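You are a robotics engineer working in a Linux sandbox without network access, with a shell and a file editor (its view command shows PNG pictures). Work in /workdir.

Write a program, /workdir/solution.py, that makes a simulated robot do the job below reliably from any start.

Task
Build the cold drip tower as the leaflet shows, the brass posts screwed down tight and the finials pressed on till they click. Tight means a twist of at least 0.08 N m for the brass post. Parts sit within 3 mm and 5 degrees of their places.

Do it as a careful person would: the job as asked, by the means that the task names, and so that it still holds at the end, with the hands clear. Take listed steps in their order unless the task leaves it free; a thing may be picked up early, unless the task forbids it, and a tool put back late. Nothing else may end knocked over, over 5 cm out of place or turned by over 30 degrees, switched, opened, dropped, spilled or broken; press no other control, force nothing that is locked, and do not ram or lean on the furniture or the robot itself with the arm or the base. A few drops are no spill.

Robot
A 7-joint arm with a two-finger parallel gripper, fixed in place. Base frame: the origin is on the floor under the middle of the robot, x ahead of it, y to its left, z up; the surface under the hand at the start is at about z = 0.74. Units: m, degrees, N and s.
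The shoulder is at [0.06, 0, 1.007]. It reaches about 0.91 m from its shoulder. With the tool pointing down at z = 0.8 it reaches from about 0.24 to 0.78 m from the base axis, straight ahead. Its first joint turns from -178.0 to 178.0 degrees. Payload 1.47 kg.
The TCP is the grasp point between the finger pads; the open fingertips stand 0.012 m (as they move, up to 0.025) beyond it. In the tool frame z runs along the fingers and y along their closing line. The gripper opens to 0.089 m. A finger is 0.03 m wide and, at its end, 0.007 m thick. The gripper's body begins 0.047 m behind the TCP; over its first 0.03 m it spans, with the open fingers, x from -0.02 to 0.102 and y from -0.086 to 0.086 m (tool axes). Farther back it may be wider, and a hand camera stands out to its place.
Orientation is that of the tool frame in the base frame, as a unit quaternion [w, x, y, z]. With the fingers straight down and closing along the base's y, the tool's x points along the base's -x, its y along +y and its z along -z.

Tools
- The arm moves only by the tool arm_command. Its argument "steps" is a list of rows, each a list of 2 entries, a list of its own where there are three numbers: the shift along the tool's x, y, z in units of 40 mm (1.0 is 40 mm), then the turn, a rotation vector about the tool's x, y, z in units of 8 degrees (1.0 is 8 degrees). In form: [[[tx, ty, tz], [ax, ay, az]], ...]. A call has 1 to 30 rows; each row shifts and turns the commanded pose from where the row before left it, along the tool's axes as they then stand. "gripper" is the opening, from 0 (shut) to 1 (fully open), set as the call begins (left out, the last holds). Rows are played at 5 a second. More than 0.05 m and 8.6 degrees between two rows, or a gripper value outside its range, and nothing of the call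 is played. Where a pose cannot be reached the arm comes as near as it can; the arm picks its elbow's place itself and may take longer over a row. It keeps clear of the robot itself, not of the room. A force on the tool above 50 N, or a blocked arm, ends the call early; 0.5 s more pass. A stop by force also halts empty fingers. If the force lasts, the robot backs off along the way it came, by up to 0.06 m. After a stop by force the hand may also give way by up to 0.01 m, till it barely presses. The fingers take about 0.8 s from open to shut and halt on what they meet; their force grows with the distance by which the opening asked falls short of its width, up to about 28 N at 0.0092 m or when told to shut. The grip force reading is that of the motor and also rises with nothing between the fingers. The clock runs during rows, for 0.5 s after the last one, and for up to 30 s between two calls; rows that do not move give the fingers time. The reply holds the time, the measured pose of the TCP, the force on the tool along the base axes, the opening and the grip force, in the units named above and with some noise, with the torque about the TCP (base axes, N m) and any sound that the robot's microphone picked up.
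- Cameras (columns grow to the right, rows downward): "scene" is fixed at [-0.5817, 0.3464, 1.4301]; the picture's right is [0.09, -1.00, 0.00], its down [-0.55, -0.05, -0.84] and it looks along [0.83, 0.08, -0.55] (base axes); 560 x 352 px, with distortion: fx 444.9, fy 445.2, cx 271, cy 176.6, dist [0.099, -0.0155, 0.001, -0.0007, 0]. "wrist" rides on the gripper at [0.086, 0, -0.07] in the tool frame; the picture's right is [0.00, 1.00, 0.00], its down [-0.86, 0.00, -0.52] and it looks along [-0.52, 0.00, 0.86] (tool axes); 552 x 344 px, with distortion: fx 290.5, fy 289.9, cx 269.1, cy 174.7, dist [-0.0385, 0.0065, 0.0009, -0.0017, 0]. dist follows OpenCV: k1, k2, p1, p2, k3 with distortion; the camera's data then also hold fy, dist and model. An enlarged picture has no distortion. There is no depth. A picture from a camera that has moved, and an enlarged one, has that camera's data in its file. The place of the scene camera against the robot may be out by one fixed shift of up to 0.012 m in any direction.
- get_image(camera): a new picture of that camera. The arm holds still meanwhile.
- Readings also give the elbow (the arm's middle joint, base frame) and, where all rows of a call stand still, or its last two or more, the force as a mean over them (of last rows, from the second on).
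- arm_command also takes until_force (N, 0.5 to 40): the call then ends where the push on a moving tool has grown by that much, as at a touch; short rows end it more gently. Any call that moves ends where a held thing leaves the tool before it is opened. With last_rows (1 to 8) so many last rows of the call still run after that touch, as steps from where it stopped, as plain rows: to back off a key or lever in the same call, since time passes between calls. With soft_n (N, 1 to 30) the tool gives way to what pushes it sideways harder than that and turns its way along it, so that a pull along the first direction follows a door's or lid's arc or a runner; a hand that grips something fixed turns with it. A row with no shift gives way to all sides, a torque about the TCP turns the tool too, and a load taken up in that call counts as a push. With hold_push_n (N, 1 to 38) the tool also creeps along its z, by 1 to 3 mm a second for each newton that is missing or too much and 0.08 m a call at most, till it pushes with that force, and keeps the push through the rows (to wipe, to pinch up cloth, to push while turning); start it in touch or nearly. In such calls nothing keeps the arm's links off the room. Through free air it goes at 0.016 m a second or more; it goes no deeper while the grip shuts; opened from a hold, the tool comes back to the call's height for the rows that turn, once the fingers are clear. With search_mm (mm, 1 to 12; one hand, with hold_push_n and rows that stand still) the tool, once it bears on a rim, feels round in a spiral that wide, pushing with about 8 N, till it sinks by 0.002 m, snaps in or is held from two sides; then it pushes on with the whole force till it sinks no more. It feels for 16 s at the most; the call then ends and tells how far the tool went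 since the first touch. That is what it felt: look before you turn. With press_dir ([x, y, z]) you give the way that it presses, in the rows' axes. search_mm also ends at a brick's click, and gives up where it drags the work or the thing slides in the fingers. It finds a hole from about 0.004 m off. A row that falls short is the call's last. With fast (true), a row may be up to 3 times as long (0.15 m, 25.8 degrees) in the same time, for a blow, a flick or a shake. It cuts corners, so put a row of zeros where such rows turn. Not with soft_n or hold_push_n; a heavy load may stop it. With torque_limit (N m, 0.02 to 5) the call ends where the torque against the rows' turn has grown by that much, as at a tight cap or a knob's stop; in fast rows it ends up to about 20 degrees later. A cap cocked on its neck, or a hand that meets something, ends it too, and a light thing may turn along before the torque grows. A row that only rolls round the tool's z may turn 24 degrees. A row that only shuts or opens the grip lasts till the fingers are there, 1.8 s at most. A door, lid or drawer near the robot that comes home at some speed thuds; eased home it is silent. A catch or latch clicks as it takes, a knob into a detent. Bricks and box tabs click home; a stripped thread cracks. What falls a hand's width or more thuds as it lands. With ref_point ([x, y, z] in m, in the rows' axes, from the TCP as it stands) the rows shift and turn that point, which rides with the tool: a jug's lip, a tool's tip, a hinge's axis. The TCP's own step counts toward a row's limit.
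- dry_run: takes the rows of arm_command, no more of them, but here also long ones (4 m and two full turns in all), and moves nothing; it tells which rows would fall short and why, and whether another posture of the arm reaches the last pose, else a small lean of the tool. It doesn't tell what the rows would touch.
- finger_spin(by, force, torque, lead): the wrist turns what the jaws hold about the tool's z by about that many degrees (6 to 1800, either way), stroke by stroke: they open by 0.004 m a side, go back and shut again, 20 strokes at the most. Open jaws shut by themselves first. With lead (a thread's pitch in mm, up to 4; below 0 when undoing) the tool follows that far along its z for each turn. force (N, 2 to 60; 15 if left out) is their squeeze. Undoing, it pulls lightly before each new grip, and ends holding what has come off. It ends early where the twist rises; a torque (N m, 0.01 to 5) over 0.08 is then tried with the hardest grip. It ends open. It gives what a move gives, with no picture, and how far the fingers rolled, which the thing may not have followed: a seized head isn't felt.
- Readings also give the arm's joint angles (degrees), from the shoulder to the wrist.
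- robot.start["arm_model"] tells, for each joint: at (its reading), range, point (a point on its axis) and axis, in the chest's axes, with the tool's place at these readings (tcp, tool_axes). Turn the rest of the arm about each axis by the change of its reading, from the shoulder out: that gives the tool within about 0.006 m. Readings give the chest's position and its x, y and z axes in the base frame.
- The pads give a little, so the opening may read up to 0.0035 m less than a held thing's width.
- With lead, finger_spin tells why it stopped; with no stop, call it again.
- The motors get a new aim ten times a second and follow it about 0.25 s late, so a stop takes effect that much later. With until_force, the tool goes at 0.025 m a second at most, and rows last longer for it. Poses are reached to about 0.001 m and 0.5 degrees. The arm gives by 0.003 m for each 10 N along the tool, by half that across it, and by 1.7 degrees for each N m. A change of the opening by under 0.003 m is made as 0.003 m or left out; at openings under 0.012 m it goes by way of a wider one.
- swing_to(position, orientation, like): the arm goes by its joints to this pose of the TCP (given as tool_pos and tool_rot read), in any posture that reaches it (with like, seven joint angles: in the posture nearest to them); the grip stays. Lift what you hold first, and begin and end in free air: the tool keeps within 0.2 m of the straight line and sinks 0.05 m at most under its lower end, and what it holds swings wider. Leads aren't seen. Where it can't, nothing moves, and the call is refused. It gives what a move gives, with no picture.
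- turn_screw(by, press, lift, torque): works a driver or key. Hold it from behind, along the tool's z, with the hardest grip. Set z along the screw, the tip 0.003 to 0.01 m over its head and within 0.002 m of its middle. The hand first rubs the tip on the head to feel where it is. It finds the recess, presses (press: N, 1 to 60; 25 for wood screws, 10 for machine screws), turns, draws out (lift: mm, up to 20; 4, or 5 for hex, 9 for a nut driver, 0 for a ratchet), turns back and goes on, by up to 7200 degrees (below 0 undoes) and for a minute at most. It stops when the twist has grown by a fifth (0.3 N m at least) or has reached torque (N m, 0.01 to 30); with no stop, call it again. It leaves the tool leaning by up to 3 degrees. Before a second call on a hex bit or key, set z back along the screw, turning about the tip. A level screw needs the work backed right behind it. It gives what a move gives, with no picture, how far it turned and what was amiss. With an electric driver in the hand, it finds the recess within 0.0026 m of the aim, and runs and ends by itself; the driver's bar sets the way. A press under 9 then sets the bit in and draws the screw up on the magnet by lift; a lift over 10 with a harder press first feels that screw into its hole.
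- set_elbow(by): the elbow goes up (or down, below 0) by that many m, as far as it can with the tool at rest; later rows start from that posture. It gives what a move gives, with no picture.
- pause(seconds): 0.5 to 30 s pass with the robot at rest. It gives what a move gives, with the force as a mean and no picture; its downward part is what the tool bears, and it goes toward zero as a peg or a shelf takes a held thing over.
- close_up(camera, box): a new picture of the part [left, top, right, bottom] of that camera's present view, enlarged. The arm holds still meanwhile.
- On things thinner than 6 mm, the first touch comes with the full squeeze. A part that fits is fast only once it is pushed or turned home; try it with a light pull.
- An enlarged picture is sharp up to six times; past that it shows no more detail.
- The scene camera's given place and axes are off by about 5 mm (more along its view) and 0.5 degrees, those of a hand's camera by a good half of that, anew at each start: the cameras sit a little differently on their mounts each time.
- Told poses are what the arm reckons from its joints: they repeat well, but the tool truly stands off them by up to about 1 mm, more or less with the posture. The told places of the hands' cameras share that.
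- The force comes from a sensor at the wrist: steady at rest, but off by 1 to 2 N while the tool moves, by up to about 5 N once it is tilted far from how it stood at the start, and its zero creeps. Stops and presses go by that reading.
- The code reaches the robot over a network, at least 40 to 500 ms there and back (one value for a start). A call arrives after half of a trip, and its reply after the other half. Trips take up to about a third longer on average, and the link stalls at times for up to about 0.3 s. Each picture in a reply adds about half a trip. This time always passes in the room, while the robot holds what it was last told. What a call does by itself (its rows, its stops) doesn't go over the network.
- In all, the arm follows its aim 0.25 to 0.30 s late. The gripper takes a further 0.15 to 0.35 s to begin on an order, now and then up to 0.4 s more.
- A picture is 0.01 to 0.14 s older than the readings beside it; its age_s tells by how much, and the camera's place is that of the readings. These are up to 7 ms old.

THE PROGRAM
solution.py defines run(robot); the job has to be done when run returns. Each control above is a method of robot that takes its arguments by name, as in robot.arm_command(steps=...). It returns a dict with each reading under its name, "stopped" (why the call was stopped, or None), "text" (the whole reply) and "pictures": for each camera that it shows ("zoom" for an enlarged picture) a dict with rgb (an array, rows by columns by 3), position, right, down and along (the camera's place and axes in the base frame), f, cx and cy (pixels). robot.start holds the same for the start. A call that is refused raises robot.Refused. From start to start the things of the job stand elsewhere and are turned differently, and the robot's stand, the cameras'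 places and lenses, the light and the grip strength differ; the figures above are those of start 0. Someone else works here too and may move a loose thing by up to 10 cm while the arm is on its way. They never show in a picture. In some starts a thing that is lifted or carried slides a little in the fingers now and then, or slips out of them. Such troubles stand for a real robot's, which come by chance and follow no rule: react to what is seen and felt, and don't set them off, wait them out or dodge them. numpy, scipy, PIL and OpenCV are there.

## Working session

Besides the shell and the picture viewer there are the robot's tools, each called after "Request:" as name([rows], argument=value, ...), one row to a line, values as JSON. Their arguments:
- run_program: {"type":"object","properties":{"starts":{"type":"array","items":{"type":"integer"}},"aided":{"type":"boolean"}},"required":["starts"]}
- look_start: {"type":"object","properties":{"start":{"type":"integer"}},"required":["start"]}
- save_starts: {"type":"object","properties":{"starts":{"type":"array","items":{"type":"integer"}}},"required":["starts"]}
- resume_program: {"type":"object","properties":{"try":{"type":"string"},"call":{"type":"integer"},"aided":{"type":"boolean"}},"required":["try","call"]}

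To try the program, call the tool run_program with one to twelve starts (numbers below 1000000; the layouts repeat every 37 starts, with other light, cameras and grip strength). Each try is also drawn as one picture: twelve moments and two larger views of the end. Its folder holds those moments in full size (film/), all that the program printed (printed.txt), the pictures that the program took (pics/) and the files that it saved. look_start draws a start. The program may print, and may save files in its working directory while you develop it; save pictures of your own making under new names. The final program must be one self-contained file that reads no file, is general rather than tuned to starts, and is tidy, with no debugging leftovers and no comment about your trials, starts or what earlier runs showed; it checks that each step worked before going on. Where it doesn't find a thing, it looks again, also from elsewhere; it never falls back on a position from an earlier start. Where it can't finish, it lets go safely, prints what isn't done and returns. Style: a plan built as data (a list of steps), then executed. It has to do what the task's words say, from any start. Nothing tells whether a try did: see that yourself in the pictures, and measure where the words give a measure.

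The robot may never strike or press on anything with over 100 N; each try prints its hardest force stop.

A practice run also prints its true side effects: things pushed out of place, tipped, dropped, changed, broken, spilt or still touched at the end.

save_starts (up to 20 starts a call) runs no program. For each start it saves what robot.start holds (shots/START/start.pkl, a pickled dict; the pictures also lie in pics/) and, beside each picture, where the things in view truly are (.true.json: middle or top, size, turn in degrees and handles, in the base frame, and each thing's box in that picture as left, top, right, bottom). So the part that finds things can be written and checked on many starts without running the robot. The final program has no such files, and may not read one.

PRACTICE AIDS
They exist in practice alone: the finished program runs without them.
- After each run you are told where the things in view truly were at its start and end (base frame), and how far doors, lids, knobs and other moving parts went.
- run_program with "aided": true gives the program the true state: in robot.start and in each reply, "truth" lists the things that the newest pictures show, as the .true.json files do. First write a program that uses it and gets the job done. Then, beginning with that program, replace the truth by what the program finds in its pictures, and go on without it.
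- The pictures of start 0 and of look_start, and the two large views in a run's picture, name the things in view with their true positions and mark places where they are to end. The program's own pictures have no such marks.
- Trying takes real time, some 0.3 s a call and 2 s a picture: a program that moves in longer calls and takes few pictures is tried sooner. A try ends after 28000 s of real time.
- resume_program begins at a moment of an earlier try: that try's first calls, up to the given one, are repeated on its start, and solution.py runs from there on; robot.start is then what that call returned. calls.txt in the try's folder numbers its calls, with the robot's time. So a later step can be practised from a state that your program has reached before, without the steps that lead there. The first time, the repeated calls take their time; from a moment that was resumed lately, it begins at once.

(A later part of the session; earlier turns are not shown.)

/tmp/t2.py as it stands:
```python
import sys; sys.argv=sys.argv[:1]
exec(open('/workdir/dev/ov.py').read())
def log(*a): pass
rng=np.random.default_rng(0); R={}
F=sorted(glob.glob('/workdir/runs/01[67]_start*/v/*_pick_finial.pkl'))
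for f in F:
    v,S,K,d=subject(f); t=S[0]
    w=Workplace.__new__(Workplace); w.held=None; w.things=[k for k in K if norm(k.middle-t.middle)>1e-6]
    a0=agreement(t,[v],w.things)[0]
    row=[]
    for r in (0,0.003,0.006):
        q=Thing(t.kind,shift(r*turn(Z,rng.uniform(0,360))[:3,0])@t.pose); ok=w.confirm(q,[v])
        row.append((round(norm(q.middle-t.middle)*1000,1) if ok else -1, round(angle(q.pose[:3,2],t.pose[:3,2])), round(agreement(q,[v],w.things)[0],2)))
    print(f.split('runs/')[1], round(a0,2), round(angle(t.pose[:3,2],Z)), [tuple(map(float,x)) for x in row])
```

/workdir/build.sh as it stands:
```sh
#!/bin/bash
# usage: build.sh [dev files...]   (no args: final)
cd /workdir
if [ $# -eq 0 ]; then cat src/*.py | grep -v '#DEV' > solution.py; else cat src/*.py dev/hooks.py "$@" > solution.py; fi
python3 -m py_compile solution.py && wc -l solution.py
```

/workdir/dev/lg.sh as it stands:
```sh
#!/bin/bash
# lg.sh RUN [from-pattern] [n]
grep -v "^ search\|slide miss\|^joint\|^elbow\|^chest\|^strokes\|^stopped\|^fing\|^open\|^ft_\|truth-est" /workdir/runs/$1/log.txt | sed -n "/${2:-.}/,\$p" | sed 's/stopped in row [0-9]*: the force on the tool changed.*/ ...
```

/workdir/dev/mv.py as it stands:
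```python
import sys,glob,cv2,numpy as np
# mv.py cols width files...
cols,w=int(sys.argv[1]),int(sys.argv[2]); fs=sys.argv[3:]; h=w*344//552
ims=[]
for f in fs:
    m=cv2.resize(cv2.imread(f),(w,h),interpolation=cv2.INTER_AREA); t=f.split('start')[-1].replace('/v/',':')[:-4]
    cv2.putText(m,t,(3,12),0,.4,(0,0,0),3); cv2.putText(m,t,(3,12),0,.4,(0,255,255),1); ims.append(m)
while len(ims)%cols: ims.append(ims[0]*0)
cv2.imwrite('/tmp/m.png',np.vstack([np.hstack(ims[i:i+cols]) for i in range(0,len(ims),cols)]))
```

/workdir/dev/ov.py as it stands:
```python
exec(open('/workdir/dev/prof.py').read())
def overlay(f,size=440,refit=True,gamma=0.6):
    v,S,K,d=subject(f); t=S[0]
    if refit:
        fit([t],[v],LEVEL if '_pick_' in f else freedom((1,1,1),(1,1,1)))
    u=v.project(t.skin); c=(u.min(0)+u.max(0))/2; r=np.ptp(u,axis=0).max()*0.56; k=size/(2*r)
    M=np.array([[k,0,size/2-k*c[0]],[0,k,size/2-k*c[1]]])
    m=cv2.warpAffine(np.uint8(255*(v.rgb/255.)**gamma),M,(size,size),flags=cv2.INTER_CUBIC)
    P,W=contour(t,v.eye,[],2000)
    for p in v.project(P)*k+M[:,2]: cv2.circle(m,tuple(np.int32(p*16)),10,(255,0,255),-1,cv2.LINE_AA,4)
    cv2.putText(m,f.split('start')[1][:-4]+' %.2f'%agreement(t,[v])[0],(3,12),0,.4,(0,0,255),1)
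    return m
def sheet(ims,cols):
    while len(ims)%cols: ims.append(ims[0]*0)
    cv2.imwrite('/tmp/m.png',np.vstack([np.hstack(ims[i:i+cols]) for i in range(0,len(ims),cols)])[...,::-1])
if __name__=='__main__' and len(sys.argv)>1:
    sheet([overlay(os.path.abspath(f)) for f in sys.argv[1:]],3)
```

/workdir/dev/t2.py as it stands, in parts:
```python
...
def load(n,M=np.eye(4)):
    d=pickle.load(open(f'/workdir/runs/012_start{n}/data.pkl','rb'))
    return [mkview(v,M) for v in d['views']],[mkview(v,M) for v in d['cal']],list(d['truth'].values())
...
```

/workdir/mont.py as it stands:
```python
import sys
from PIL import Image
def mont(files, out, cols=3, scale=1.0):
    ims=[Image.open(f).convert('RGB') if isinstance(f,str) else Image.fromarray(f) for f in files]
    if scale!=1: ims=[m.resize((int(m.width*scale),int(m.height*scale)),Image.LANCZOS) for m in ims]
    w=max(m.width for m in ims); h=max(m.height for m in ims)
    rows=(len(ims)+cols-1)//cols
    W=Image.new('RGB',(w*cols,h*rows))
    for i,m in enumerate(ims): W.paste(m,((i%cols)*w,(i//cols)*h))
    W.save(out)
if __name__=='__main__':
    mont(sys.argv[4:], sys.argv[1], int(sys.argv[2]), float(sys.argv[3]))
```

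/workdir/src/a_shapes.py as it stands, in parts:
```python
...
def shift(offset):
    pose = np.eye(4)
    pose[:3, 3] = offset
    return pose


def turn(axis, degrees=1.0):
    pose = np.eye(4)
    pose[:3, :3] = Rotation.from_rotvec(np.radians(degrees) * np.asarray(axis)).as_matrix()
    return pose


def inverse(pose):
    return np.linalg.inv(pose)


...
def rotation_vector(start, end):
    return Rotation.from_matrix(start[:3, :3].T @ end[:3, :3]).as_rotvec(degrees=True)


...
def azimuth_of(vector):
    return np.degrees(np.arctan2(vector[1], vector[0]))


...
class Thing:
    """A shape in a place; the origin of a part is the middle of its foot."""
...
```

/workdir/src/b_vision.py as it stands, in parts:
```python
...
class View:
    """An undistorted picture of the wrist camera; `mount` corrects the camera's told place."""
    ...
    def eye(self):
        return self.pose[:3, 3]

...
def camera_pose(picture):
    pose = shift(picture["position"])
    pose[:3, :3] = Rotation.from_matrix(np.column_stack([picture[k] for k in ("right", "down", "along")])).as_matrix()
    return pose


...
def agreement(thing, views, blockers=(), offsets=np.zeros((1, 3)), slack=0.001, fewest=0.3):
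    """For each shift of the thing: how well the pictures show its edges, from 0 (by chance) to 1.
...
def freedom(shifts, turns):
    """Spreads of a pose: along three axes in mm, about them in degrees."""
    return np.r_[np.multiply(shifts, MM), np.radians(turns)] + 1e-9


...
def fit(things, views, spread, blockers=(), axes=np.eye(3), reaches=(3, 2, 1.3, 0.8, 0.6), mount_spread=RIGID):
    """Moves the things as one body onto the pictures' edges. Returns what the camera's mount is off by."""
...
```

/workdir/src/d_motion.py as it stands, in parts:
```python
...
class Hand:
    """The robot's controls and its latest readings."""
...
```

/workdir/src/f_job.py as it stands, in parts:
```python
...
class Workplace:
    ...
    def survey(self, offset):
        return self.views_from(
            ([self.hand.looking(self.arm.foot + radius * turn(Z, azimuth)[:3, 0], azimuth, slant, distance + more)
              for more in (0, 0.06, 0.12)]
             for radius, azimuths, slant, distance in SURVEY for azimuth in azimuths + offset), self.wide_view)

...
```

```bash
cd /workdir && dev/lg.sh 022_start50 STEP 14; echo; dev/lg.sh 022_start53 STEP 20; ./build.sh dev/none.py
```

```text
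STEP put the brass post at corner 1 t 262.9 real 311 calls 169
 pushed clear brass post [128.66 -18.64 0. ] short 1 tilt 15
TROUBLE there was no room to take the brass post to its place
STEP put the brass post at corner 1 t 333.4 real 504 calls 196
 sighting brass post 0.2 [0.39 0.36 6.38] 0.4
 way 9.49 to goal tilts [16, 75] 0.018
 confirm brass post 0.84 [ 0.01 0.33 -0.11]
 gripped 0.0176 0.018 [0.0, 0.0, 0.1]
 carry 3 7.33
 in hand 0.74 [-0.14 -0.15 0.05] [-0.1 -0.1 -0.4]
 seat [0.93] [ 0.15 -0.02 0. ]
 touch 3.7 [0.32 0.05 3.7 ] [0.3, 0.3, -0.2] F
 sighting brass post 0.83 [ 0.52 -0.51 3.44] 0.5

STEP put the brass post at corner 1 t 264.7 real 312 calls 169
 pushed clear brass post [139.76 -8.27 0. ] short 0 tilt 15
TROUBLE there was no room to take the brass post to its place
STEP put the brass post at corner 1 t 339.2 real 504 calls 199
 way 4.51 to parking tilts [15, 15] 0.018
 confirm brass post 0.89 [-0.16 -0.53 0.05]
 gripped 0.0177 0.018 [-0.3, 0.2, -0.1]
 carry 3 6.42
 in hand 0.83 [ 0.15 0.12 -7.27] [ 0. 4.1 -0. ]
 way 6.73 to goal tilts [30, 60] 0.018
 confirm brass post 0.9 [-0.71 0.2 -0.12]
 gripped 0.0177 0.018 [0.4, 0.6, -0.2]
 carry 3 13.13
 in hand 0.88 [-0.08 -0.05 -0.01] [-0. -0. 0.]
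 seat [0.75] [ 0.33 -0.35 0. ]
 touch 4.0 [ 0.17 -0.61 4.04] [-0.1, 0.4, 0.0] F
 sighting brass post 0.74 [ 0.24 -0.4 4.51] 0.1
1925 solution.py
```

```bash
cd /workdir && grep -h END runs/020_*/log.txt; df -h /workdir | tail -1; du -sh runs
```

```text
END [] real 1536 cpu 282 rss 323
END [] real 1430 cpu 237 rss 335
END [] real 1571 cpu 304 rss 331
END [] real 1303 cpu 204 rss 334
END ['put the finial at corner 3'] real 1861 cpu 368 rss 329
END [] real 1618 cpu 258 rss 327
/dev/vda        252G  4.6G   77G   6% /
3.2G	runs
```

Request:
run_program(starts=[47,48,38,39,40,41], aided=true)

```text
start 47: the program ran to its end; ended at 1081 s after 455 calls; force stops 0; side effects: none; picture: runs/023_start47/film.png
truly, at the start (base frame, m): black post middle [0.248, 0.608, 0.816], turned -45.0 degrees; black post middle [0.298, 0.558, 0.816], turned -45.0 degrees; black post middle [0.347, 0.508, 0.816], turned -45.0 degrees; walnut yoke middle [0.596, 0.135, 0.746], turned -35.0 degrees; maple yoke middle [0.864, 0.135, 0.746], turned -146.0 degrees; amber flask middle [0.777, -0.027, 0.776], turned -142.0 degrees; brew cylinder middle [0.661, -0.005, 0.774], turned 66.0 degrees; steel sieve middle [0.646, -0.135, 0.761], turned 81.0 degrees; china spreader middle [0.419, 0.083, 0.748], turned -81.0 degrees; drip valve middle [0.538, 0.394, 0.764], turned -111.0 degrees; brass post middle [0.202, 0.562, 0.807], turned -45.0 degrees; brass finial middle [0.335, 0.64, 0.75], turned 64.0 degrees; brass post middle [0.252, 0.512, 0.807], turned -45.0 degrees; brass finial middle [0.305, 0.685, 0.75], turned -119.0 degrees; brass post middle [0.301, 0.463, 0.807], turned -45.0 degrees; brass finial middle [0.369, 0.185, 0.75], turned -151.0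 degrees
truly, at the end (base frame, m): black post middle [0.248, 0.608, 0.816], turned -45.0 degrees; black post middle [0.298, 0.558, 0.816], turned -45.0 degrees; black post middle [0.347, 0.508, 0.816], turned -45.0 degrees; walnut yoke middle [0.596, 0.135, 0.746], turned -35.0 degrees; maple yoke middle [0.864, 0.135, 0.746], turned -146.0 degrees; amber flask middle [0.777, -0.027, 0.776], turned -142.0 degrees; brew cylinder middle [0.661, -0.005, 0.774], turned 66.0 degrees; steel sieve middle [0.646, -0.135, 0.761], turned 81.0 degrees; china spreader middle [0.419, 0.083, 0.748], turned -81.0 degrees; drip valve middle [0.538, 0.394, 0.764], turned -111.0 degrees; water cylinder middle [0.181, 0.361, 0.774], turned -99.0 degrees; walnut lid middle [0.074, 0.458, 0.754], turned -116.0 degrees; brass post middle [0.475, 0.2, 0.82], turned -96.0 degrees; brass finial middle [0.335, 0.64, 0.75], turned 64.0 degrees; brass post middle [0.504, 0.303, 0.82], turned -74.0 degrees; brass finial middle [0.305, 0.685, 0.75], turned -119.0 degrees
Trying to screw the brass post at corner 1: the brass post isn't seen in its place.
Trying to put the brass post at corner 3: the brass post isn't seen in its place.
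Trying to screw the brass post at corner 3: the brass post isn't seen in its place.
Trying to screw the brass post at corner 3: the brass post isn't seen in its place.
Trying to screw the brass post at corner 3: the brass post isn't seen in its place.
Trying to screw the brass post at corner 3: the brass post isn't seen in its place.
Trying to screw the brass post at corner 3: the brass post isn't seen in its place.
Not done: screw the brass post at corner 3; put the flask; put the walnut yoke; put the brew cylinder; put the sieve; put the spreader; put the black post at corner 1; put the black post at corner 2; put the black post at corner 3; put the maple yoke; put the finial at corner 1; press the finial at corner 1; put the finial at corner 2; press the finial at corner 2; put the finial at corner 3; press the finial at corner 3; put the valve; put the water cylinder; put the lid.

start 48: the program ran to its end; ended at 1510 s after 650 calls; force stops 0; side effects: none; picture: runs/023_start48/film.png
truly, at the start (base frame, m): black post middle [0.534, 0.345, 0.816], turned -73.0 degrees; black post middle [0.555, 0.278, 0.816], turned -73.0 degrees; black post middle [0.576, 0.211, 0.816], turned -73.0 degrees; walnut yoke middle [0.546, -0.217, 0.746], turned 3.0 degrees; maple yoke middle [0.566, -0.396, 0.746], turned 70.0 degrees; amber flask middle [0.552, -0.056, 0.776], turned 134.0 degrees; brew cylinder middle [0.255, -0.344, 0.774], turned 90.0 degrees; steel sieve middle [0.414, -0.169, 0.761], turned -103.0 degrees; china spreader middle [0.283, -0.251, 0.748], turned -111.0 degrees; drip valve middle [0.245, -0.001, 0.764], turned 110.0 degrees; water cylinder middle [0.327, 0.286, 0.774], turned -94.0 degrees; walnut lid middle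 [0.255, 0.487, 0.754], turned -33.0 degrees; brass post middle [0.472, 0.326, 0.807], turned -73.0 degrees; brass finial middle [0.36, 0.478, 0.75], turned 146.0 degrees; brass post middle [0.493, 0.259, 0.807], turned -73.0 degrees; brass finial middle [0.466, 0.372, 0.75], turned 150.0 degrees
truly, at the end (base frame, m): black post middle [0.472, 0.01, 0.928], turned -110.0 degrees; black post middle [0.379, 0.064, 0.928], turned -88.0 degrees; black post middle [0.38, -0.043, 0.928], turned -100.0 degrees; walnut yoke middle [0.403, 0.024, 0.858], turned 30.0 degrees; maple yoke middle [0.403, -0.003, 0.975], turned 150.0 degrees; amber flask middle [0.411, 0.011, 0.8], turned 141.0 degrees; brew cylinder middle [0.41, 0.011, 0.884], turned 148.0 degrees; steel sieve middle [0.41, 0.011, 0.906], turned -76.0 degrees; china spreader middle [0.41, 0.011, 0.928], turned -62.0 degrees; water cylinder middle [0.411, 0.011, 1.024], turned -137.0 degrees; walnut lid middle [0.411, 0.011, 1.066], turned -103.0 degrees; brass post middle [0.379, 0.064, 0.82], turned -87.0 degrees; brass finial middle [0.379, 0.064, 0.996], turned 85.0 degrees; brass post middle [0.379, -0.043, 0.82], turned -110.0 degrees; brass finial middle [0.38, -0.043, 0.996], turned 102.0 degrees; brass post middle [0.472, 0.01, 0.82], turned -88.0 degrees
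Trying to put the finial at corner 3: the finial slipped out of the fingers.
Trying to put the valve: the valve isn't seen where it was.
The tower is built.

start 38: the program ran to its end; ended at 1454 s after 612 calls; force stops 0; side effects: none; picture: runs/023_start38/film.png
truly, at the start (base frame, m): black post middle [0.459, 0.404, 0.816], turned -90.0 degrees; black post middle [0.459, 0.334, 0.816], turned -90.0 degrees; black post middle [0.459, 0.264, 0.816], turned -90.0 degrees; walnut yoke middle [0.463, -0.207, 0.746], turned -78.0 degrees; maple yoke middle [0.464, -0.453, 0.746], turned 20.0 degrees; amber flask middle [0.322, -0.129, 0.776], turned -154.0 degrees; brew cylinder middle [0.247, -0.033, 0.774], turned 126.0 degrees; steel sieve middle [0.29, -0.291, 0.761], turned 99.0 degrees; china spreader middle [0.311, -0.394, 0.748], turned 160.0 degrees; drip valve middle [0.222, 0.084, 0.756], turned -62.0 degrees; water cylinder middle [0.24, 0.268, 0.774], turned -173.0 degrees; walnut lid middle [0.249, 0.459, 0.754], turned 175.0 degrees; brass post middle [0.394, 0.404, 0.807], turned -90.0 degrees; brass finial middle [0.582, 0.341, 0.75], turned -174.0 degrees; brass post middle [0.394, 0.334, 0.807], turned -90.0 degrees; brass finial middle [0.24, 0.359, 0.75], turned 126.0 degrees
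truly, at the end (base frame, m): black post middle [0.379, -0.044, 0.928], turned -151.0 degrees; black post middle [0.472, 0.01, 0.928], turned -128.0 degrees; black post middle [0.378, 0.063, 0.928], turned -118.0 degrees; walnut yoke middle [0.426, 0.01, 0.858], turned -90.0 degrees; maple yoke middle [0.402, -0.004, 0.975], turned 150.0 degrees; amber flask middle [0.41, 0.01, 0.8], turned -125.0 degrees; brew cylinder middle [0.411, 0.009, 0.884], turned 155.0 degrees; steel sieve middle [0.411, 0.01, 0.906], turned 150.0 degrees; china spreader middle [0.41, 0.01, 0.928], turned -140.0 degrees; drip valve middle [0.409, 0.01, 0.976], turned -104.0 degrees; water cylinder middle [0.41, 0.01, 1.024], turned 128.0 degrees; walnut lid middle [0.41, 0.01, 1.066], turned 117.0 degrees; brass post middle [0.379, -0.044, 0.82], turned -127.0 degrees; brass finial middle [0.472, 0.01, 0.996], turned -86.0 degrees; brass post middle [0.472, 0.01, 0.82], turned -127.0 degrees; brass finial middle [0.378, 0.063, 0.996], turned 103.0 degrees
Trying to put the lid: the fingers didn't close on the lid as meant.
The tower is built.

start 39: the program ran to its end; ended at 782 s after 349 calls; force stops 0; side effects: none; picture: runs/023_start39/film.png
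truly, at the start (base frame, m): black post middle [0.626, 0.236, 0.816], turned -101.0 degrees; black post middle [0.613, 0.167, 0.816], turned -101.0 degrees; black post middle [0.6, 0.098, 0.816], turned -101.0 degrees; walnut yoke middle [0.471, -0.322, 0.746], turned -91.0 degrees; maple yoke middle [0.642, -0.516, 0.746], turned -172.0 degrees; amber flask middle [0.625, -0.108, 0.776], turned 83.0 degrees; brew cylinder middle [0.607, -0.19, 0.774], turned -103.0 degrees; steel sieve middle [0.357, -0.302, 0.761], turned 102.0 degrees; china spreader middle [0.336, -0.433, 0.748], turned 72.0 degrees; drip valve middle [0.308, -0.155, 0.764], turned 55.0 degrees; water cylinder middle [0.369, 0.307, 0.774], turned -130.0 degrees; walnut lid middle [0.651, 0.375, 0.754], turned 78.0 degrees; brass post middle [0.562, 0.248, 0.807], turned -101.0 degrees; brass finial middle [0.584, 0.039, 0.75], turned 123.0 degrees; brass post middle [0.549, 0.179, 0.807], turned -101.0 degrees; brass finial middle [0.411, 0.121, 0.75], turned 120.0 degrees
truly, at the end (base frame, m): black post middle [0.626, 0.236, 0.816], turned -101.0 degrees; black post middle [0.613, 0.167, 0.816], turned -101.0 degrees; black post middle [0.6, 0.098, 0.816], turned -101.0 degrees; walnut yoke middle [0.471, -0.322, 0.746], turned -91.0 degrees; maple yoke middle [0.642, -0.516, 0.746], turned -172.0 degrees; amber flask middle [0.625, -0.108, 0.776], turned 83.0 degrees; brew cylinder middle [0.607, -0.19, 0.774], turned -103.0 degrees; steel sieve middle [0.357, -0.302, 0.761], turned 102.0 degrees; china spreader middle [0.336, -0.433, 0.748], turned 72.0 degrees; drip valve middle [0.308, -0.155, 0.764], turned 55.0 degrees; water cylinder middle [0.369, 0.307, 0.774], turned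 -130.0 degrees; walnut lid middle [0.651, 0.375, 0.754], turned 78.0 degrees; brass post middle [0.429, -0.144, 0.82], turned -143.0 degrees; brass finial middle [0.584, 0.039, 0.75], turned 123.0 degrees; brass post middle [0.428, -0.037, 0.82], turned -123.0 degrees; brass finial middle [0.411, 0.121, 0.75], turned 120.0 degrees
Trying to screw the brass post at corner 2: the brass post isn't seen in its place.
Trying to screw the brass post at corner 2: the brass post isn't seen in its place.
Trying to screw the brass post at corner 2: the brass post isn't seen in its place.
Trying to screw the brass post at corner 2: the brass post isn't seen in its place.
Trying to screw the brass post at corner 2: the brass post isn't seen in its place.
Not done: screw the brass post at corner 2; put the brass post at corner 3; screw the brass post at corner 3; put the flask; put the walnut yoke; put the brew cylinder; put the sieve; put the spreader; put the black post at corner 1; put the black post at corner 2; put the black post at corner 3; put the maple yoke; put the finial at corner 1; press the finial at corner 1; put the finial at corner 2; press the finial at corner 2; put the finial at corner 3; press the finial at corner 3; put the valve; put the water cylinder; put the lid.

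start 40: the program ran to its end; ended at 1555 s after 485 calls; force stops 0; side effects: none; picture: runs/023_start40/film.png
truly, at the start (base frame, m): black post middle [0.272, 0.617, 0.816], turned -41.0 degrees; black post middle [0.325, 0.571, 0.816], turned -41.0 degrees; black post middle [0.377, 0.525, 0.816], turned -41.0 degrees; walnut yoke middle [0.669, 0.153, 0.746], turned 143.0 degrees; maple yoke middle [0.799, -0.021, 0.746], turned -170.0 degrees; amber flask middle [0.626, 0.316, 0.776], turned -100.0 degrees; brew cylinder middle [0.516, 0.114, 0.774], turned -110.0 degrees; steel sieve middle [0.6, -0.068, 0.761], turned 60.0 degrees; china spreader middle [0.305, 0.192, 0.748], turned 142.0 degrees; drip valve middle [0.494, 0.475, 0.764], turned 79.0 degrees; water cylinder middle [0.358, 0.362, 0.774], turned 103.0 degrees; walnut lid middle [0.109, 0.628, 0.754], turned -8.0 degrees; brass post middle [0.229, 0.569, 0.807], turned -41.0 degrees; brass finial middle [0.426, 0.581, 0.75], turned 134.0 degrees; brass post middle [0.282, 0.522, 0.807], turned -41.0 degrees; brass finial middle [0.104, 0.446, 0.75], turned -152.0 degrees
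truly, at the end (base frame, m): black post middle [0.272, 0.617, 0.816], turned -41.0 degrees; black post middle [0.325, 0.571, 0.816], turned -41.0 degrees; black post middle [0.377, 0.525, 0.816], turned -41.0 degrees; walnut yoke middle [0.669, 0.153, 0.746], turned 143.0 degrees; maple yoke middle [0.799, -0.021, 0.746], turned -170.0 degrees; amber flask middle [0.626, 0.316, 0.776], turned -100.0 degrees; china spreader middle [0.305, 0.192, 0.748], turned 142.0 degrees; drip valve middle [0.494, 0.475, 0.764], turned 79.0 degrees; water cylinder middle [0.358, 0.362, 0.774], turned 103.0 degrees; walnut lid middle [0.109, 0.628, 0.754], turned -8.0 degrees; brass post middle [0.229, 0.569, 0.807], turned -41.0 degrees; brass finial middle [0.426, 0.581, 0.75], turned 134.0 degrees; brass post middle [-0.014, 0.477, 0.795], turned -141.0 degrees; brass finial middle [0.104, 0.446, 0.75], turned -152.0 degrees; brass finial middle [0.181, 0.463, 0.754], turned -127.0 degrees; peg board middle [0.282, 0.522, 0.75], turned -41.0 degrees
Trying to screw the brass post at corner 1: the post doesn't get tight.
Trying to screw the brass post at corner 1: the post doesn't get tight.
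Trying to put the brass post at corner 1: the arm fell short.
Trying to put the brass post at corner 1: the arm fell short.
Trying to put the brass post at corner 1: the brass post didn't go home.
Trying to put the brass post at corner 1: the brass post isn't seen in its place.
Trying to put the brass post at corner 1: the brass post isn't seen in its place.
Trying to screw the brass post at corner 1: the post doesn't get tight.
Trying to screw the brass post at corner 1: the post doesn't get tight.
Trying to put the brass post at corner 1: there was no room to take the brass post to its place.
Not done: put the brass post at corner 1; screw the brass post at corner 1; put the brass post at corner 2; screw the brass post at corner 2; put the brass post at corner 3; screw the brass post at corner 3; put the flask; put the walnut yoke; put the brew cylinder; put the sieve; put the spreader; put the black post at corner 1; put the black post at corner 2; put the black post at corner 3; put the maple yoke; put the finial at corner 1; press the finial at corner 1; put the finial at corner 2; press the finial at corner 2; put the finial at corner 3; press the finial at corner 3; put the valve; put the water cylinder; put the lid.

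start 41: the program ran to its end; ended at 1477 s after 556 calls; force stops 0; side effects: none; picture: runs/023_start41/film.png
truly, at the start (base frame, m): black post middle [0.57, 0.23, 0.816], turned -90.0 degrees; black post middle [0.57, 0.16, 0.816], turned -90.0 degrees; black post middle [0.57, 0.09, 0.816], turned -90.0 degrees; walnut yoke middle [0.552, -0.333, 0.746], turned -71.0 degrees; maple yoke middle [0.607, -0.508, 0.746], turned 91.0 degrees; amber flask middle [0.354, -0.362, 0.776], turned -127.0 degrees; brew cylinder middle [0.467, -0.611, 0.774], turned -170.0 degrees; steel sieve middle [0.341, -0.567, 0.761], turned 128.0 degrees; china spreader middle [0.4, -0.276, 0.748], turned 98.0 degrees; drip valve middle [0.465, 0.34, 0.764], turned -127.0 degrees; water cylinder middle [0.358, 0.149, 0.774], turned -92.0 degrees; walnut lid middle [0.371, 0.357, 0.754], turned 59.0 degrees; brass post middle [0.505, 0.23, 0.807], turned -90.0 degrees; brass finial middle [0.526, 0.007, 0.75], turned 62.0 degrees; brass post middle [0.505, 0.16, 0.807], turned -90.0 degrees; brass finial middle [0.638, 0.064, 0.75], turned 90.0 degrees
truly, at the end (base frame, m): black post middle [0.429, -0.086, 0.928], turned -123.0 degrees; black post middle [0.429, -0.193, 0.928], turned -142.0 degrees; black post middle [0.522, -0.139, 0.928], turned -120.0 degrees; walnut yoke middle [0.476, -0.14, 0.858], turned -90.0 degrees; maple yoke middle [0.452, -0.154, 0.975], turned 150.0 degrees; amber flask middle [0.46, -0.14, 0.8], turned -78.0 degrees; brew cylinder middle [0.459, -0.14, 0.884], turned 0.0 degrees; steel sieve middle [0.46, -0.14, 0.906], turned 172.0 degrees; china spreader middle [0.459, -0.14, 0.928], turned 127.0 degrees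; drip valve middle [0.46, -0.14, 0.976], turned 172.0 degrees; water cylinder middle [0.46, -0.14, 1.024], turned -136.0 degrees; walnut lid middle [0.461, -0.14, 1.066], turned -12.0 degrees; brass post middle [0.429, -0.086, 0.82], turned -119.0 degrees; brass finial middle [0.429, -0.086, 0.996], turned 105.0 degrees; brass post middle [0.429, -0.193, 0.82], turned -137.0 degrees; brass finial middle [0.522, -0.139, 0.996], turned 124.0 degrees
The tower is built.
```

```bash
cd /workdir && for r in 47 39 40; do echo "== $r"; grep -v "^ search\|truth-est\|confirm\|carry\|gripped\|in hand\|slide miss" runs/023_start$r/log.txt | sed 's/stopped in row [0-9]*: the force on the tool changed.*/F/; s/  */ /g; s/the twist at the wrist rose to the torque asked for/TIGHT/' | cut -c1-120 | head -$([ $r = 40 ] && echo 34 || echo 24); done; ls runs/023_start47/v/*.jpg | sed 's/.*v\///' | head -8 | tr '\n' ' '
```

```text
== 47
calibrated 7 [0.86] [-2.17 1.74 4.97] [0.26 0.33 0.16]
STEP put the brass post at corner 1 t 222.7 real 509 calls 152
 way 0.13 to goal tilts [0, 0] 0.018000000000000002
 seat [0.89] [ 0.21 -0.76 0. ]
 touch 12.6 [ 1.14 0.59 12.6 ] [0.5, 0.1, 0.5] F
 searched 3.1 [-1.16 -2.81 3.1 ] [1.2, 0.1, 0.4] stopped in row 5: it sank and bears again, or is held from two sides; t
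 sighting brass post 0.61 [-0.11 0.18 8.31] 1.0
STEP screw the brass post at corner 1 t 300.3 real 555 calls 173
 seat [0.9 0.55] [ 0.42 -0.61 0. ]
 spin None [-0.06 -2.39 -2.31] 1060.0
 spin TIGHT [-0.56 -2.39 -1.81] 10.0
 sighting brass post 0.6 [ 1.07 -0.76 4.7 ] 0.3
TROUBLE the brass post isn't seen in its place
STEP screw the brass post at corner 1 t 401.0 real 619 calls 185
 tower 0.77 [-0.66 -0.69 -0. ] [-0. -0. -0.3]
 built brass post [0.63]
STEP put the brass post at corner 1 t 426.9 real 641 calls 207
STEP screw the brass post at corner 1 t 426.9 real 641 calls 207
 seat [0.9 0.72] [-0.75 -0.06 0. ]
 spin TIGHT [ 1.03 -2.02 0.3 ] 1.0
 sighting brass post 0.67 [ 1.32 -0.67 2.21] 0.7
STEP put the brass post at corner 2 t 464.1 real 659 calls 217
 way 0.13 to goal tilts [0, 0] 0.018000000000000002
 seat [0.89 0. ] [ 0.26 -0.67 0. ]
== 39
calibrated 7 [0.84] [2.67 1.26 6.13] [ 0.4 -0.4 -0.11]
STEP put the brass post at corner 1 t 155.2 real 578 calls 131
 way 0.25 to goal tilts [0, 0] 0.018000000000000002
 seat [0.92] [-0.31 0.41 0. ]
 touch 3.9 [-0.69 1.22 3.91] [-0.1, 2.6, -1.5] F
 sighting brass post 0.76 [1. 1.81 6.15] 0.8
STEP screw the brass post at corner 1 t 221.5 real 618 calls 152
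 seat [0.92 0.68] [-0.88 0.05 0. ]
 spin None [ 1.09 1.23 -3.55] 1060.0
 spin TIGHT [ 1.29 1.23 -3.35] 1.0
 sighting brass post 0.75 [0.81 1.86 1.72] 0.9
STEP put the brass post at corner 2 t 316.8 real 676 calls 162
 way 0.13 to goal tilts [0, 0] 0.018000000000000002
 seat [0.7 0.55] [-0.31 0.28 0. ]
 touch 12.7 [ 0.83 -0.1 12.7 ] [-0.2, 0.2, 0.0] F
 searched 3.6 [-3.87 0.7 3.6 ] [0.5, 0.4, 0.1] stopped in row 5: it sank and bears again, or is held from two sides; the
 sighting brass post 0.76 [-0.3 0.34 10.54] 0.9
STEP screw the brass post at corner 2 t 352.9 real 701 calls 180
 seat [0.8 0.78 0.67] [ 0.03 -0.53 0. ]
 spin None [-2.5 1.27 -4.84] 1060.0
 spin TIGHT [-2.8 1.27 -4.84] 11.0
 sighting brass post 0.74 [-0.41 0.57 6.82] 0.8
TROUBLE the brass post isn't seen in its place
STEP screw the brass post at corner 2 t 451.4 real 761 calls 192
== 40
calibrated 7 [0.72] [-4.03 0.79 4.62] [-0.03 0.41 0.28]
STEP put the brass post at corner 1 t 157.1 real 684 calls 132
 way 0.13 to goal tilts [0, 0] 0.018000000000000002
 seat [0.87] [ 0.05 -0.48 0. ]
 touch 1.8 [-0.14 0.07 1.81] [0.0, -0.4, 0.3] F
 sighting brass post 0.6 [ 1.1 -0.55 1.28] 0.7
STEP screw the brass post at corner 1 t 222.5 real 722 calls 153
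 seat [0.91 0.73] [ 0.1 -0.69 0. ]
 spin None [-1.05 -2.16 -1.18] 1060.0
 spin None [-1.95 -3.06 -0.68] 900.0
 spin None [-2.05 -3.46 -0.88] 900.0
TROUBLE the post doesn't get tight
STEP screw the brass post at corner 1 t 414.9 real 851 calls 162
 tower 0.55 [-0.35 -0.12 -0. ] [-0. -0. -0.29]
 built brass post [0.29]
 sighting brass post 0.12 [-0.01 -0.86 -1.18] 0.6
STEP put the brass post at corner 1 t 436.1 real 876 calls 185
 way 3.38 to goal tilts [0, 0] 0.018000000000000002
 seat [0.89] [-0.09 -0.08 0. ]
 touch 2.6 [0.25 0.24 2.6 ] [-0.2, -0.4, 0.4] F
 sighting brass post 0.62 [ 2.04 -0.04 2.69] 0.8
STEP screw the brass post at corner 1 t 478.9 real 903 calls 204
 seat [0.9 0.7] [ 0.05 -0.65 0. ]
 spin None [-2.98 1.11 0.11] 1090.0
 spin None [-5.38 1.71 -0.39] 880.0
 spin the grip shut on nothing [-5.38 1.01 -3.39] 540.0
TROUBLE the post doesn't get tight
STEP screw the brass post at corner 1 t 663.0 real 1025 calls 213
 tower 0.44 [-3.18 -2.39 -0. ] [0. 0. 2.94]
 built brass post [0.06]
 sighting brass post 0.07 [-0.78 0.42 1.42] 0.6
STEP put the brass post at corner 1 t 686.5 real 1354 calls 236
 way 0.13 to goal tilts [0, 0] 0.018000000000000002
 seat [0.87] [ 0.21 -0.39 0. ]
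001_pick_brasspost.jpg 002_hand_brasspost.jpg 003_seat_base.jpg 004_check_brasspost.jpg 005_seat_base.jpg 006_check_brasspost.jpg 007_seat_base.jpg 008_check_brasspost.jpg 
```

```bash
cd /workdir && for r in runs/01[67]* runs/020* runs/023*; do echo "$(basename $r) $(grep -h calibrated $r/log.txt | sed 's/  */ /g') | $(grep -h 'sighting brass post' $r/log.txt | head -2 | tail -1| cut -c23-60)"; done; python3 dev/mv.py 3 520 runs/023_start39/v/00[346]_*.jpg runs/023_start40/v/00[345]_*.jpg
```

```text
016_start1 calibrated 7 [0.95] [ 1.39 0.49 -3.54] [-0.16 -0.08 -0.04] |  0.65 [ 0.25  0.3  -0.02] 0.3
016_start10 calibrated 7 [0.95] [-0.56 -0.38 -4.49] [ 0.15 -0.08 -0.13] |  0.75 [-0.05  0.56  2.31] 0.1
016_start2 calibrated 7 [0.95] [ 1.69 -0.85 1.86] [ 0.15 -0.14 -0.02] |  0.78 [0.27 0.23 1.07] 0.2
016_start4 calibrated 7 [0.95] [-0.66 -1.57 -0.6 ] [-0.39 0.38 0.15] |  0.75 [ 0.42  0.06 -0.11] 0.2
016_start8 calibrated 7 [0.94] [ 0.37 1.45 -4.71] [ 0.25 0.13 -0.38] |  0.81 [ 0.2  -0.11  1.78] 0.3
016_start9 calibrated 7 [0.95] [-1.94 1.02 -0.49] [0.11 0.17 0.21] |  0.8 [0.06 0.09 1.7 ] 0.2
017_start12 calibrated 7 [0.94] [ 2.59 -0.91 -0.66] [-0.12 -0.32 -0.04] |  0.76 [0.25 0.19 0.82] 0.2
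017_start13 calibrated 7 [0.95] [ 0.73 -0.33 3.27] [-0.08 0.09 -0.09] |  0.8 [ 0.14 -0.48  0.63] 0.1
017_start14 calibrated 7 [0.95] [3.31 0.89 2.33] [ 0.17 0. -0.17] |  0.61 [0.48 0.03 0.5 ] 0.3
017_start15 calibrated 7 [0.95] [ 0.51 0.58 -3.58] [ 0.06 -0.28 -0. ] |  0.78 [ 0.06 -0.36  1.52] 0.1
017_start16 calibrated 7 [0.95] [ 0.16 2.29 -4.09] [ 0.29 -0.09 -0.36] |  0.74 [-0.    0.27  0.64] 0.2
017_start17 calibrated 7 [0.95] [ 2.19 0.79 -2.58] [ 0.11 -0.15 0.03] |  0.77 [0.09 0.42 0.87] 0.1
020_start0 calibrated 7 [0.95] [ 0.95 -2.17 -4.54] [-0.26 0.19 -0.27] |  0.77 [-0.06 -0.14  0.72] 0.2
020_start16 calibrated 7 [0.95] [ 0.32 2.06 -4.24] [ 0.27 -0.1 -0.36] |  0.63 [0.35 0.51 0.45] 0.3
020_start18 calibrated 7 [0.94] [-1.31 -0.77 -0.68] [-0.24 -0.31 0.04] |  0.65 [ 0.3  -0.12 -0.39] 0.3
020_start19 calibrated 7 [0.95] [0.73 0.71 4.45] [-0.06 -0.09 -0.29] |  0.81 [-0.14 -0.23  0.4 ] 0.2
020_start5 calibrated 7 [0.95] [-0.68 1.2 -4.55] [-0.05 0.32 0.03] |  0.62 [0.23 0.2  0.21] 0.1
020_start9 calibrated 7 [0.95] [-1.6 1.12 -0.66] [0.16 0.1 0.19] |  0.63 [0.16 0.6  0.31] 0.4
023_start38 calibrated 7 [0.95] [ 0.76 2.41 -4.91] [ 0.01 0.01 -0.02] |  0.62 [0.17 0.   0.76] 0.1
023_start39 calibrated 7 [0.84] [2.67 1.26 6.13] [ 0.4 -0.4 -0.11] |  0.75 [0.81 1.86 1.72] 0.9
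023_start40 calibrated 7 [0.72] [-4.03 0.79 4.62] [-0.03 0.41 0.28] |  0.12 [-0.01 -0.86 -1.18] 0.6
023_start41 calibrated 7 [0.94] [-2.17 0.2 0.06] [-0.51 0.21 0.27] |  0.65 [ 0.19 -0.04  0.4 ] 0.1
023_start47 calibrated 7 [0.86] [-2.17 1.74 4.97] [0.26 0.33 0.16] |  0.6 [ 1.07 -0.76  4.7 ] 0.3
023_start48 calibrated 7 [0.95] [1.98 3.72 0.45] [ 0.58 0.21 -0.25] |  0.62 [0.39 0.27 0.99] 0.4
```

View /tmp/m.png

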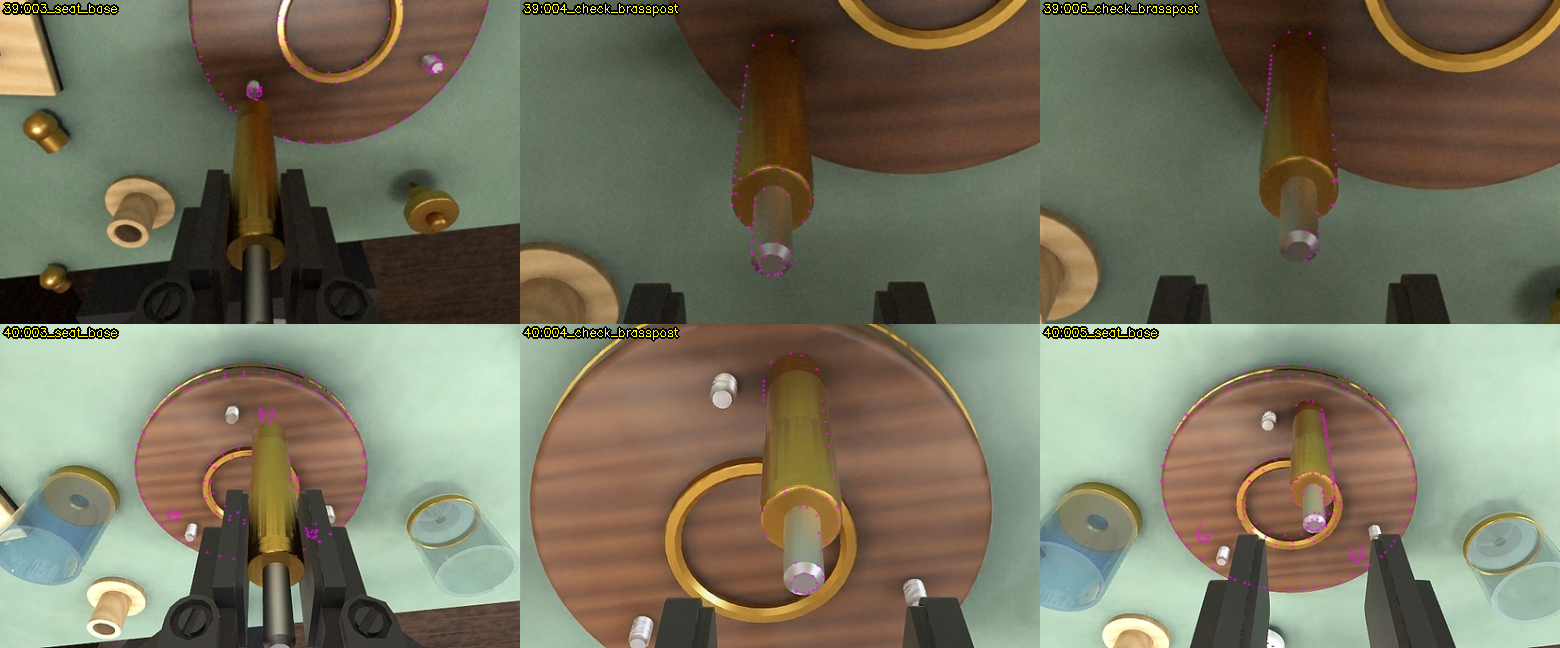

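```bash
cd /workdir && ls runs/023_start40/pics | wc -l; ls runs/023_start40/pics | sed -n '1,4p;140,156p' | tr '\n' ' '; f=$(ls runs/023_start40/pics/*.json | sed -n 73p); echo $f; cat $f | cut -c1-600; for r in runs/020* runs/023*; do ls $r/pics 2>/dev/null | wc -l; done | tr '\n' ' '
```

```text
436
000_scene.json 000_scene.png 000_wrist.json 000_wrist.png 120_zoom.png 121_zoom.json 121_zoom.png 122_zoom.json 122_zoom.png 129_zoom.json 129_zoom.png 134_zoom.json 134_zoom.png 138_zoom.json 138_zoom.png 141_zoom.json 141_zoom.png 145_zoom.json 145_zoom.png 148_zoom.json 148_zoom.png runs/023_start40/pics/129_zoom.json
{"position": [0.238, 0.3213, 0.9511], "right": [0.0432, 0.9991, 0.0028], "down": [0.6435, -0.03, 0.7649], "along": [0.7643, -0.0312, -0.6441], "f": 591.8, "cx": 387.4, "cy": 216.8, "age_s": 0.034}
334 334 330 332 662 394 366 348 436 328 424 396 
```

```bash
cd /workdir && ls runs/023_start40/pics/*_zoom.png | sed 's/.*\///; s/_zoom.png//' | tr '\n' ' ' | cut -c1-420; echo; cat > dev/cal.py <<'E'
import sys; A2=sys.argv[1:]; sys.argv=sys.argv[:1]
exec(open('/workdir/dev/t2.py').read())
import glob,json
def calviews(run):
    d=pickle.load(open(f'/workdir/runs/{run}/survey.pkl','rb'))
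    st=pickle.load(open(sorted(glob.glob(f'/workdir/runs/{run}/s/*.pkl'),key=lambda f:int(os.path.basename(f)[:-4]))[0],'rb'))
    class R: start=st['start']
    hand=Hand(R()); n=st['calls']
    F=[f for f in sorted(glob.glob(f'/workdir/runs/{run}/pics/*_zoom.png')) if int(os.path.basename(f).split('_')[0])<=n][-7:]
    V=[]
    for f in F:
        p=json.load(open(f[:-4]+'.json')); p['rgb']=cv2.imread(f)[...,::-1].copy()
        V.append(View(p,camera_pose(p)@inverse(hand.camera),0.0,np.eye(4)))
    return V,[Thing(k,p) for k,p in d['things']],d
E
cat > /tmp/c1.py <<'E'
exec(open('/workdir/dev/cal.py').read())
for run in ('023_start39','023_start40','023_start47','020_start19'):
    V,K,d=calviews(run); b0=[t for t in K if t.kind=='base'][0]
    for z in (-0.006,0,0.006,0.012):
        base=copy(b0); mount=shift(z*Z); t0=time.time()
        for v in V: v.pose=v.told@mount
        for reaches in ((8, 6, 4, 3, 2), (2, 1.5, 1, 0.8, 0.6)):
            mount = mount @ fit([base], V, freedom((5, 5, 0), (0, 0, 5)), reaches=reaches, mount_spread=freedom((4, 4, 4), (0.5, 0.5, 0.5)))
            base.pose = max((base.pose @ turn(Z, yaw) for yaw in range(-60, 60, 3)), key=lambda pose: agreement(Thing("base", pose), V)[0])
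        print(run,z,agreement(base,V).round(3),(mount[:3,3]*1000).round(1),rotation_vector(np.eye(4),mount).round(2),(base.middle*1000).round(1),round(azimuth_of(base.pose[:3,0])%120,1),round(time.time()-t0,1))
E
python3 /tmp/c1.py
```

```text
007 008 009 010 011 014 015 017 018 019 022 023 024 025 027 030 031 032 033 034 038 039 040 041 042 046 047 048 049 050 053 054 056 057 058 063 064 065 066 067 073 074 075 076 077 082 083 084 085 086 090 091 092 093 094 099 100 101 102 103 108 109 110 111 112 118 119 120 121 122 129 134 138 141 145 148 152 158 170 171 176 180 194 195 196 197 198 201 202 203 204 205 209 210 211 212 213 217 227 228 233 236 251 252 253 

023_start39 -0.006 [0.495] [ 4.5  1.6 -0.2] [ 0.67 -0.5  -0.93] [461.  -88.8 758.6] 59.3 2.2
023_start39 0 [0.626] [-1.9  5.1  7.7] [1.04 0.16 0.05] [459.6 -93.2 758.6] 117.9 2.2
023_start39 0.006 [0.88] [-8.4  1.6  6.9] [ 0.67  1.34 -0.15] [457.5 -92.2 758.6] 0.9 2.2
023_start39 0.012 [0.937] [-0.8 -0.3  8.6] [0.27 0.44 0.18] [459.7 -89.6 758.6] 0.2 2.2
023_start40 -0.006 [0.732] [ 5.9 -7.1  2.2] [-0.94 -0.45 -0.27] [457.1 269.3 758.6] 44.1 1.8
023_start40 0 [0.901] [-0.8  0.4  4.5] [ 0.11 -0.2  -0.07] [459.1 263.7 758.6] 44.2 1.8
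023_start40 0.006 [0.839] [2.4 3.1 5.6] [ 0.52 -0.45 -0.32] [460.4 265.2 758.6] 43.6 1.8
023_start40 0.012 [0.749] [4.7 1.  8.5] [-0.11 -0.33 -0.06] [460.5 269.  758.6] 46.2 1.9
023_start47 -0.006 [0.597] [-7.4  6.4 -7.8] [0.35 1.25 0.72] [455.8 249.4 758.6] 37.4 1.4
023_start47 0 [0.909] [ 2.1 -0.6  1.2] [ 0.69 -0.55 -0.46] [463.3 265.  758.6] 47.4 1.3
023_start47 0.006 [0.931] [ 0.1 -1.6  8.7] [-0.03 -0.22 -0.05] [460.5 263.5 758.6] 45.1 1.3
023_start47 0.012 [0.914] [-1.1 -1.8 16.3] [-0.42 -0.17  0.1 ] [459.3 262.  758.6] 42.8 1.3
020_start19 -0.006 [0.93] [1.1 1.2 2.9] [ 0.11 -0.09 -0.37] [410.5  10.6 758.6] 0.4 2.4
020_start19 0 [0.938] [0.4 1.8 3.5] [ 0.08  0.01 -0.21] [410.8  10.2 758.6] 119.9 2.2
020_start19 0.006 [0.938] [0.7 1.9 3.8] [ 0.07 -0.04 -0.15] [411.   10.2 758.6] 119.9 2.4
020_start19 0.012 [0.939] [1.3 2.2 4.1] [ 0.06 -0.12 -0.03] [411.3  10.2 758.6] 119.7 2.4
```

```bash
cd /workdir && python3 - <<'E'
s=open('dev/cal.py').read()
s=s.replace("F=[f for f in sorted(glob.glob(f'/workdir/runs/{run}/pics/*_zoom.png')) if int(os.path.basename(f).split('_')[0])<=n][-7:]","F=sorted(glob.glob(f'/workdir/runs/{run}/pics/*_zoom.png'),key=lambda f:int(os.path.basename(f).split('_')[0]))[5*len(d['views']):][:7]")
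open('dev/cal.py','w').write(s)
E
python3 /tmp/c1.py
```

```text
023_start39 -0.006 [0.77] [2.8 1.9 3.1] [ 0.51 -0.49 -0.2 ] [460.7 -90.4 758.6] 1.3 3.8
023_start39 0 [0.927] [1.3 0.1 8.2] [ 0.25 -0.02  0.18] [460.1 -90.2 758.6] 0.3 3.8
023_start39 0.006 [0.942] [-0.   0.1  9.4] [0.28 0.31 0.36] [459.8 -90.  758.6] 0.1 4.0
023_start39 0.012 [0.942] [-0.   0.1  9.4] [0.28 0.31 0.36] [459.8 -90.  758.6] 0.1 4.0
023_start40 -0.006 [0.697] [-4.9  2.5  0.8] [0.36 0.61 0.15] [461.1 262.  758.6] 44.3 3.8
023_start40 0 [0.8] [-4.3  2.2  4.8] [0.25 0.31 0.12] [460.9 262.3 758.6] 44.2 3.6
023_start40 0.006 [0.891] [-3.2  0.7  7.9] [-0.05 -0.03  0.06] [460.6 261.9 758.6] 44.3 3.9
023_start40 0.012 [0.918] [-0.6  0.8 10.3] [-0.05 -0.57  0.11] [460.5 261.9 758.6] 43.9 3.7
023_start47 -0.006 [0.856] [-3.4  1.3  4.1] [0.21 0.58 0.11] [460.1 262.2 758.6] 46.0 3.8
023_start47 0 [0.952] [-1.  -0.3  8. ] [-0.09 -0.02 -0.05] [459.6 261.7 758.6] 45.1 3.8
023_start47 0.006 [0.953] [-0.6 -0.3  8.4] [-0.1  -0.09 -0.  ] [459.6 261.7 758.6] 45.0 4.2
023_start47 0.012 [0.953] [-0.5 -0.3  8.4] [-0.1  -0.11  0.01] [459.5 261.7 758.6] 45.0 4.0
020_start19 -0.006 [0.947] [0.8 0.8 4.5] [-0.05 -0.09 -0.29] [410.7  10.2 758.6] 120.0 4.1
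020_start19 0 [0.947] [0.8 0.9 4.5] [-0.03 -0.1  -0.29] [410.7  10.2 758.6] 120.0 3.7
020_start19 0.006 [0.947] [0.8 0.9 4.5] [-0.03 -0.1  -0.29] [410.7  10.2 758.6] 120.0 3.8
020_start19 0.012 [0.947] [0.8 0.9 4.5] [-0.03 -0.1  -0.29] [410.7  10.2 758.6] 120.0 3.8
```

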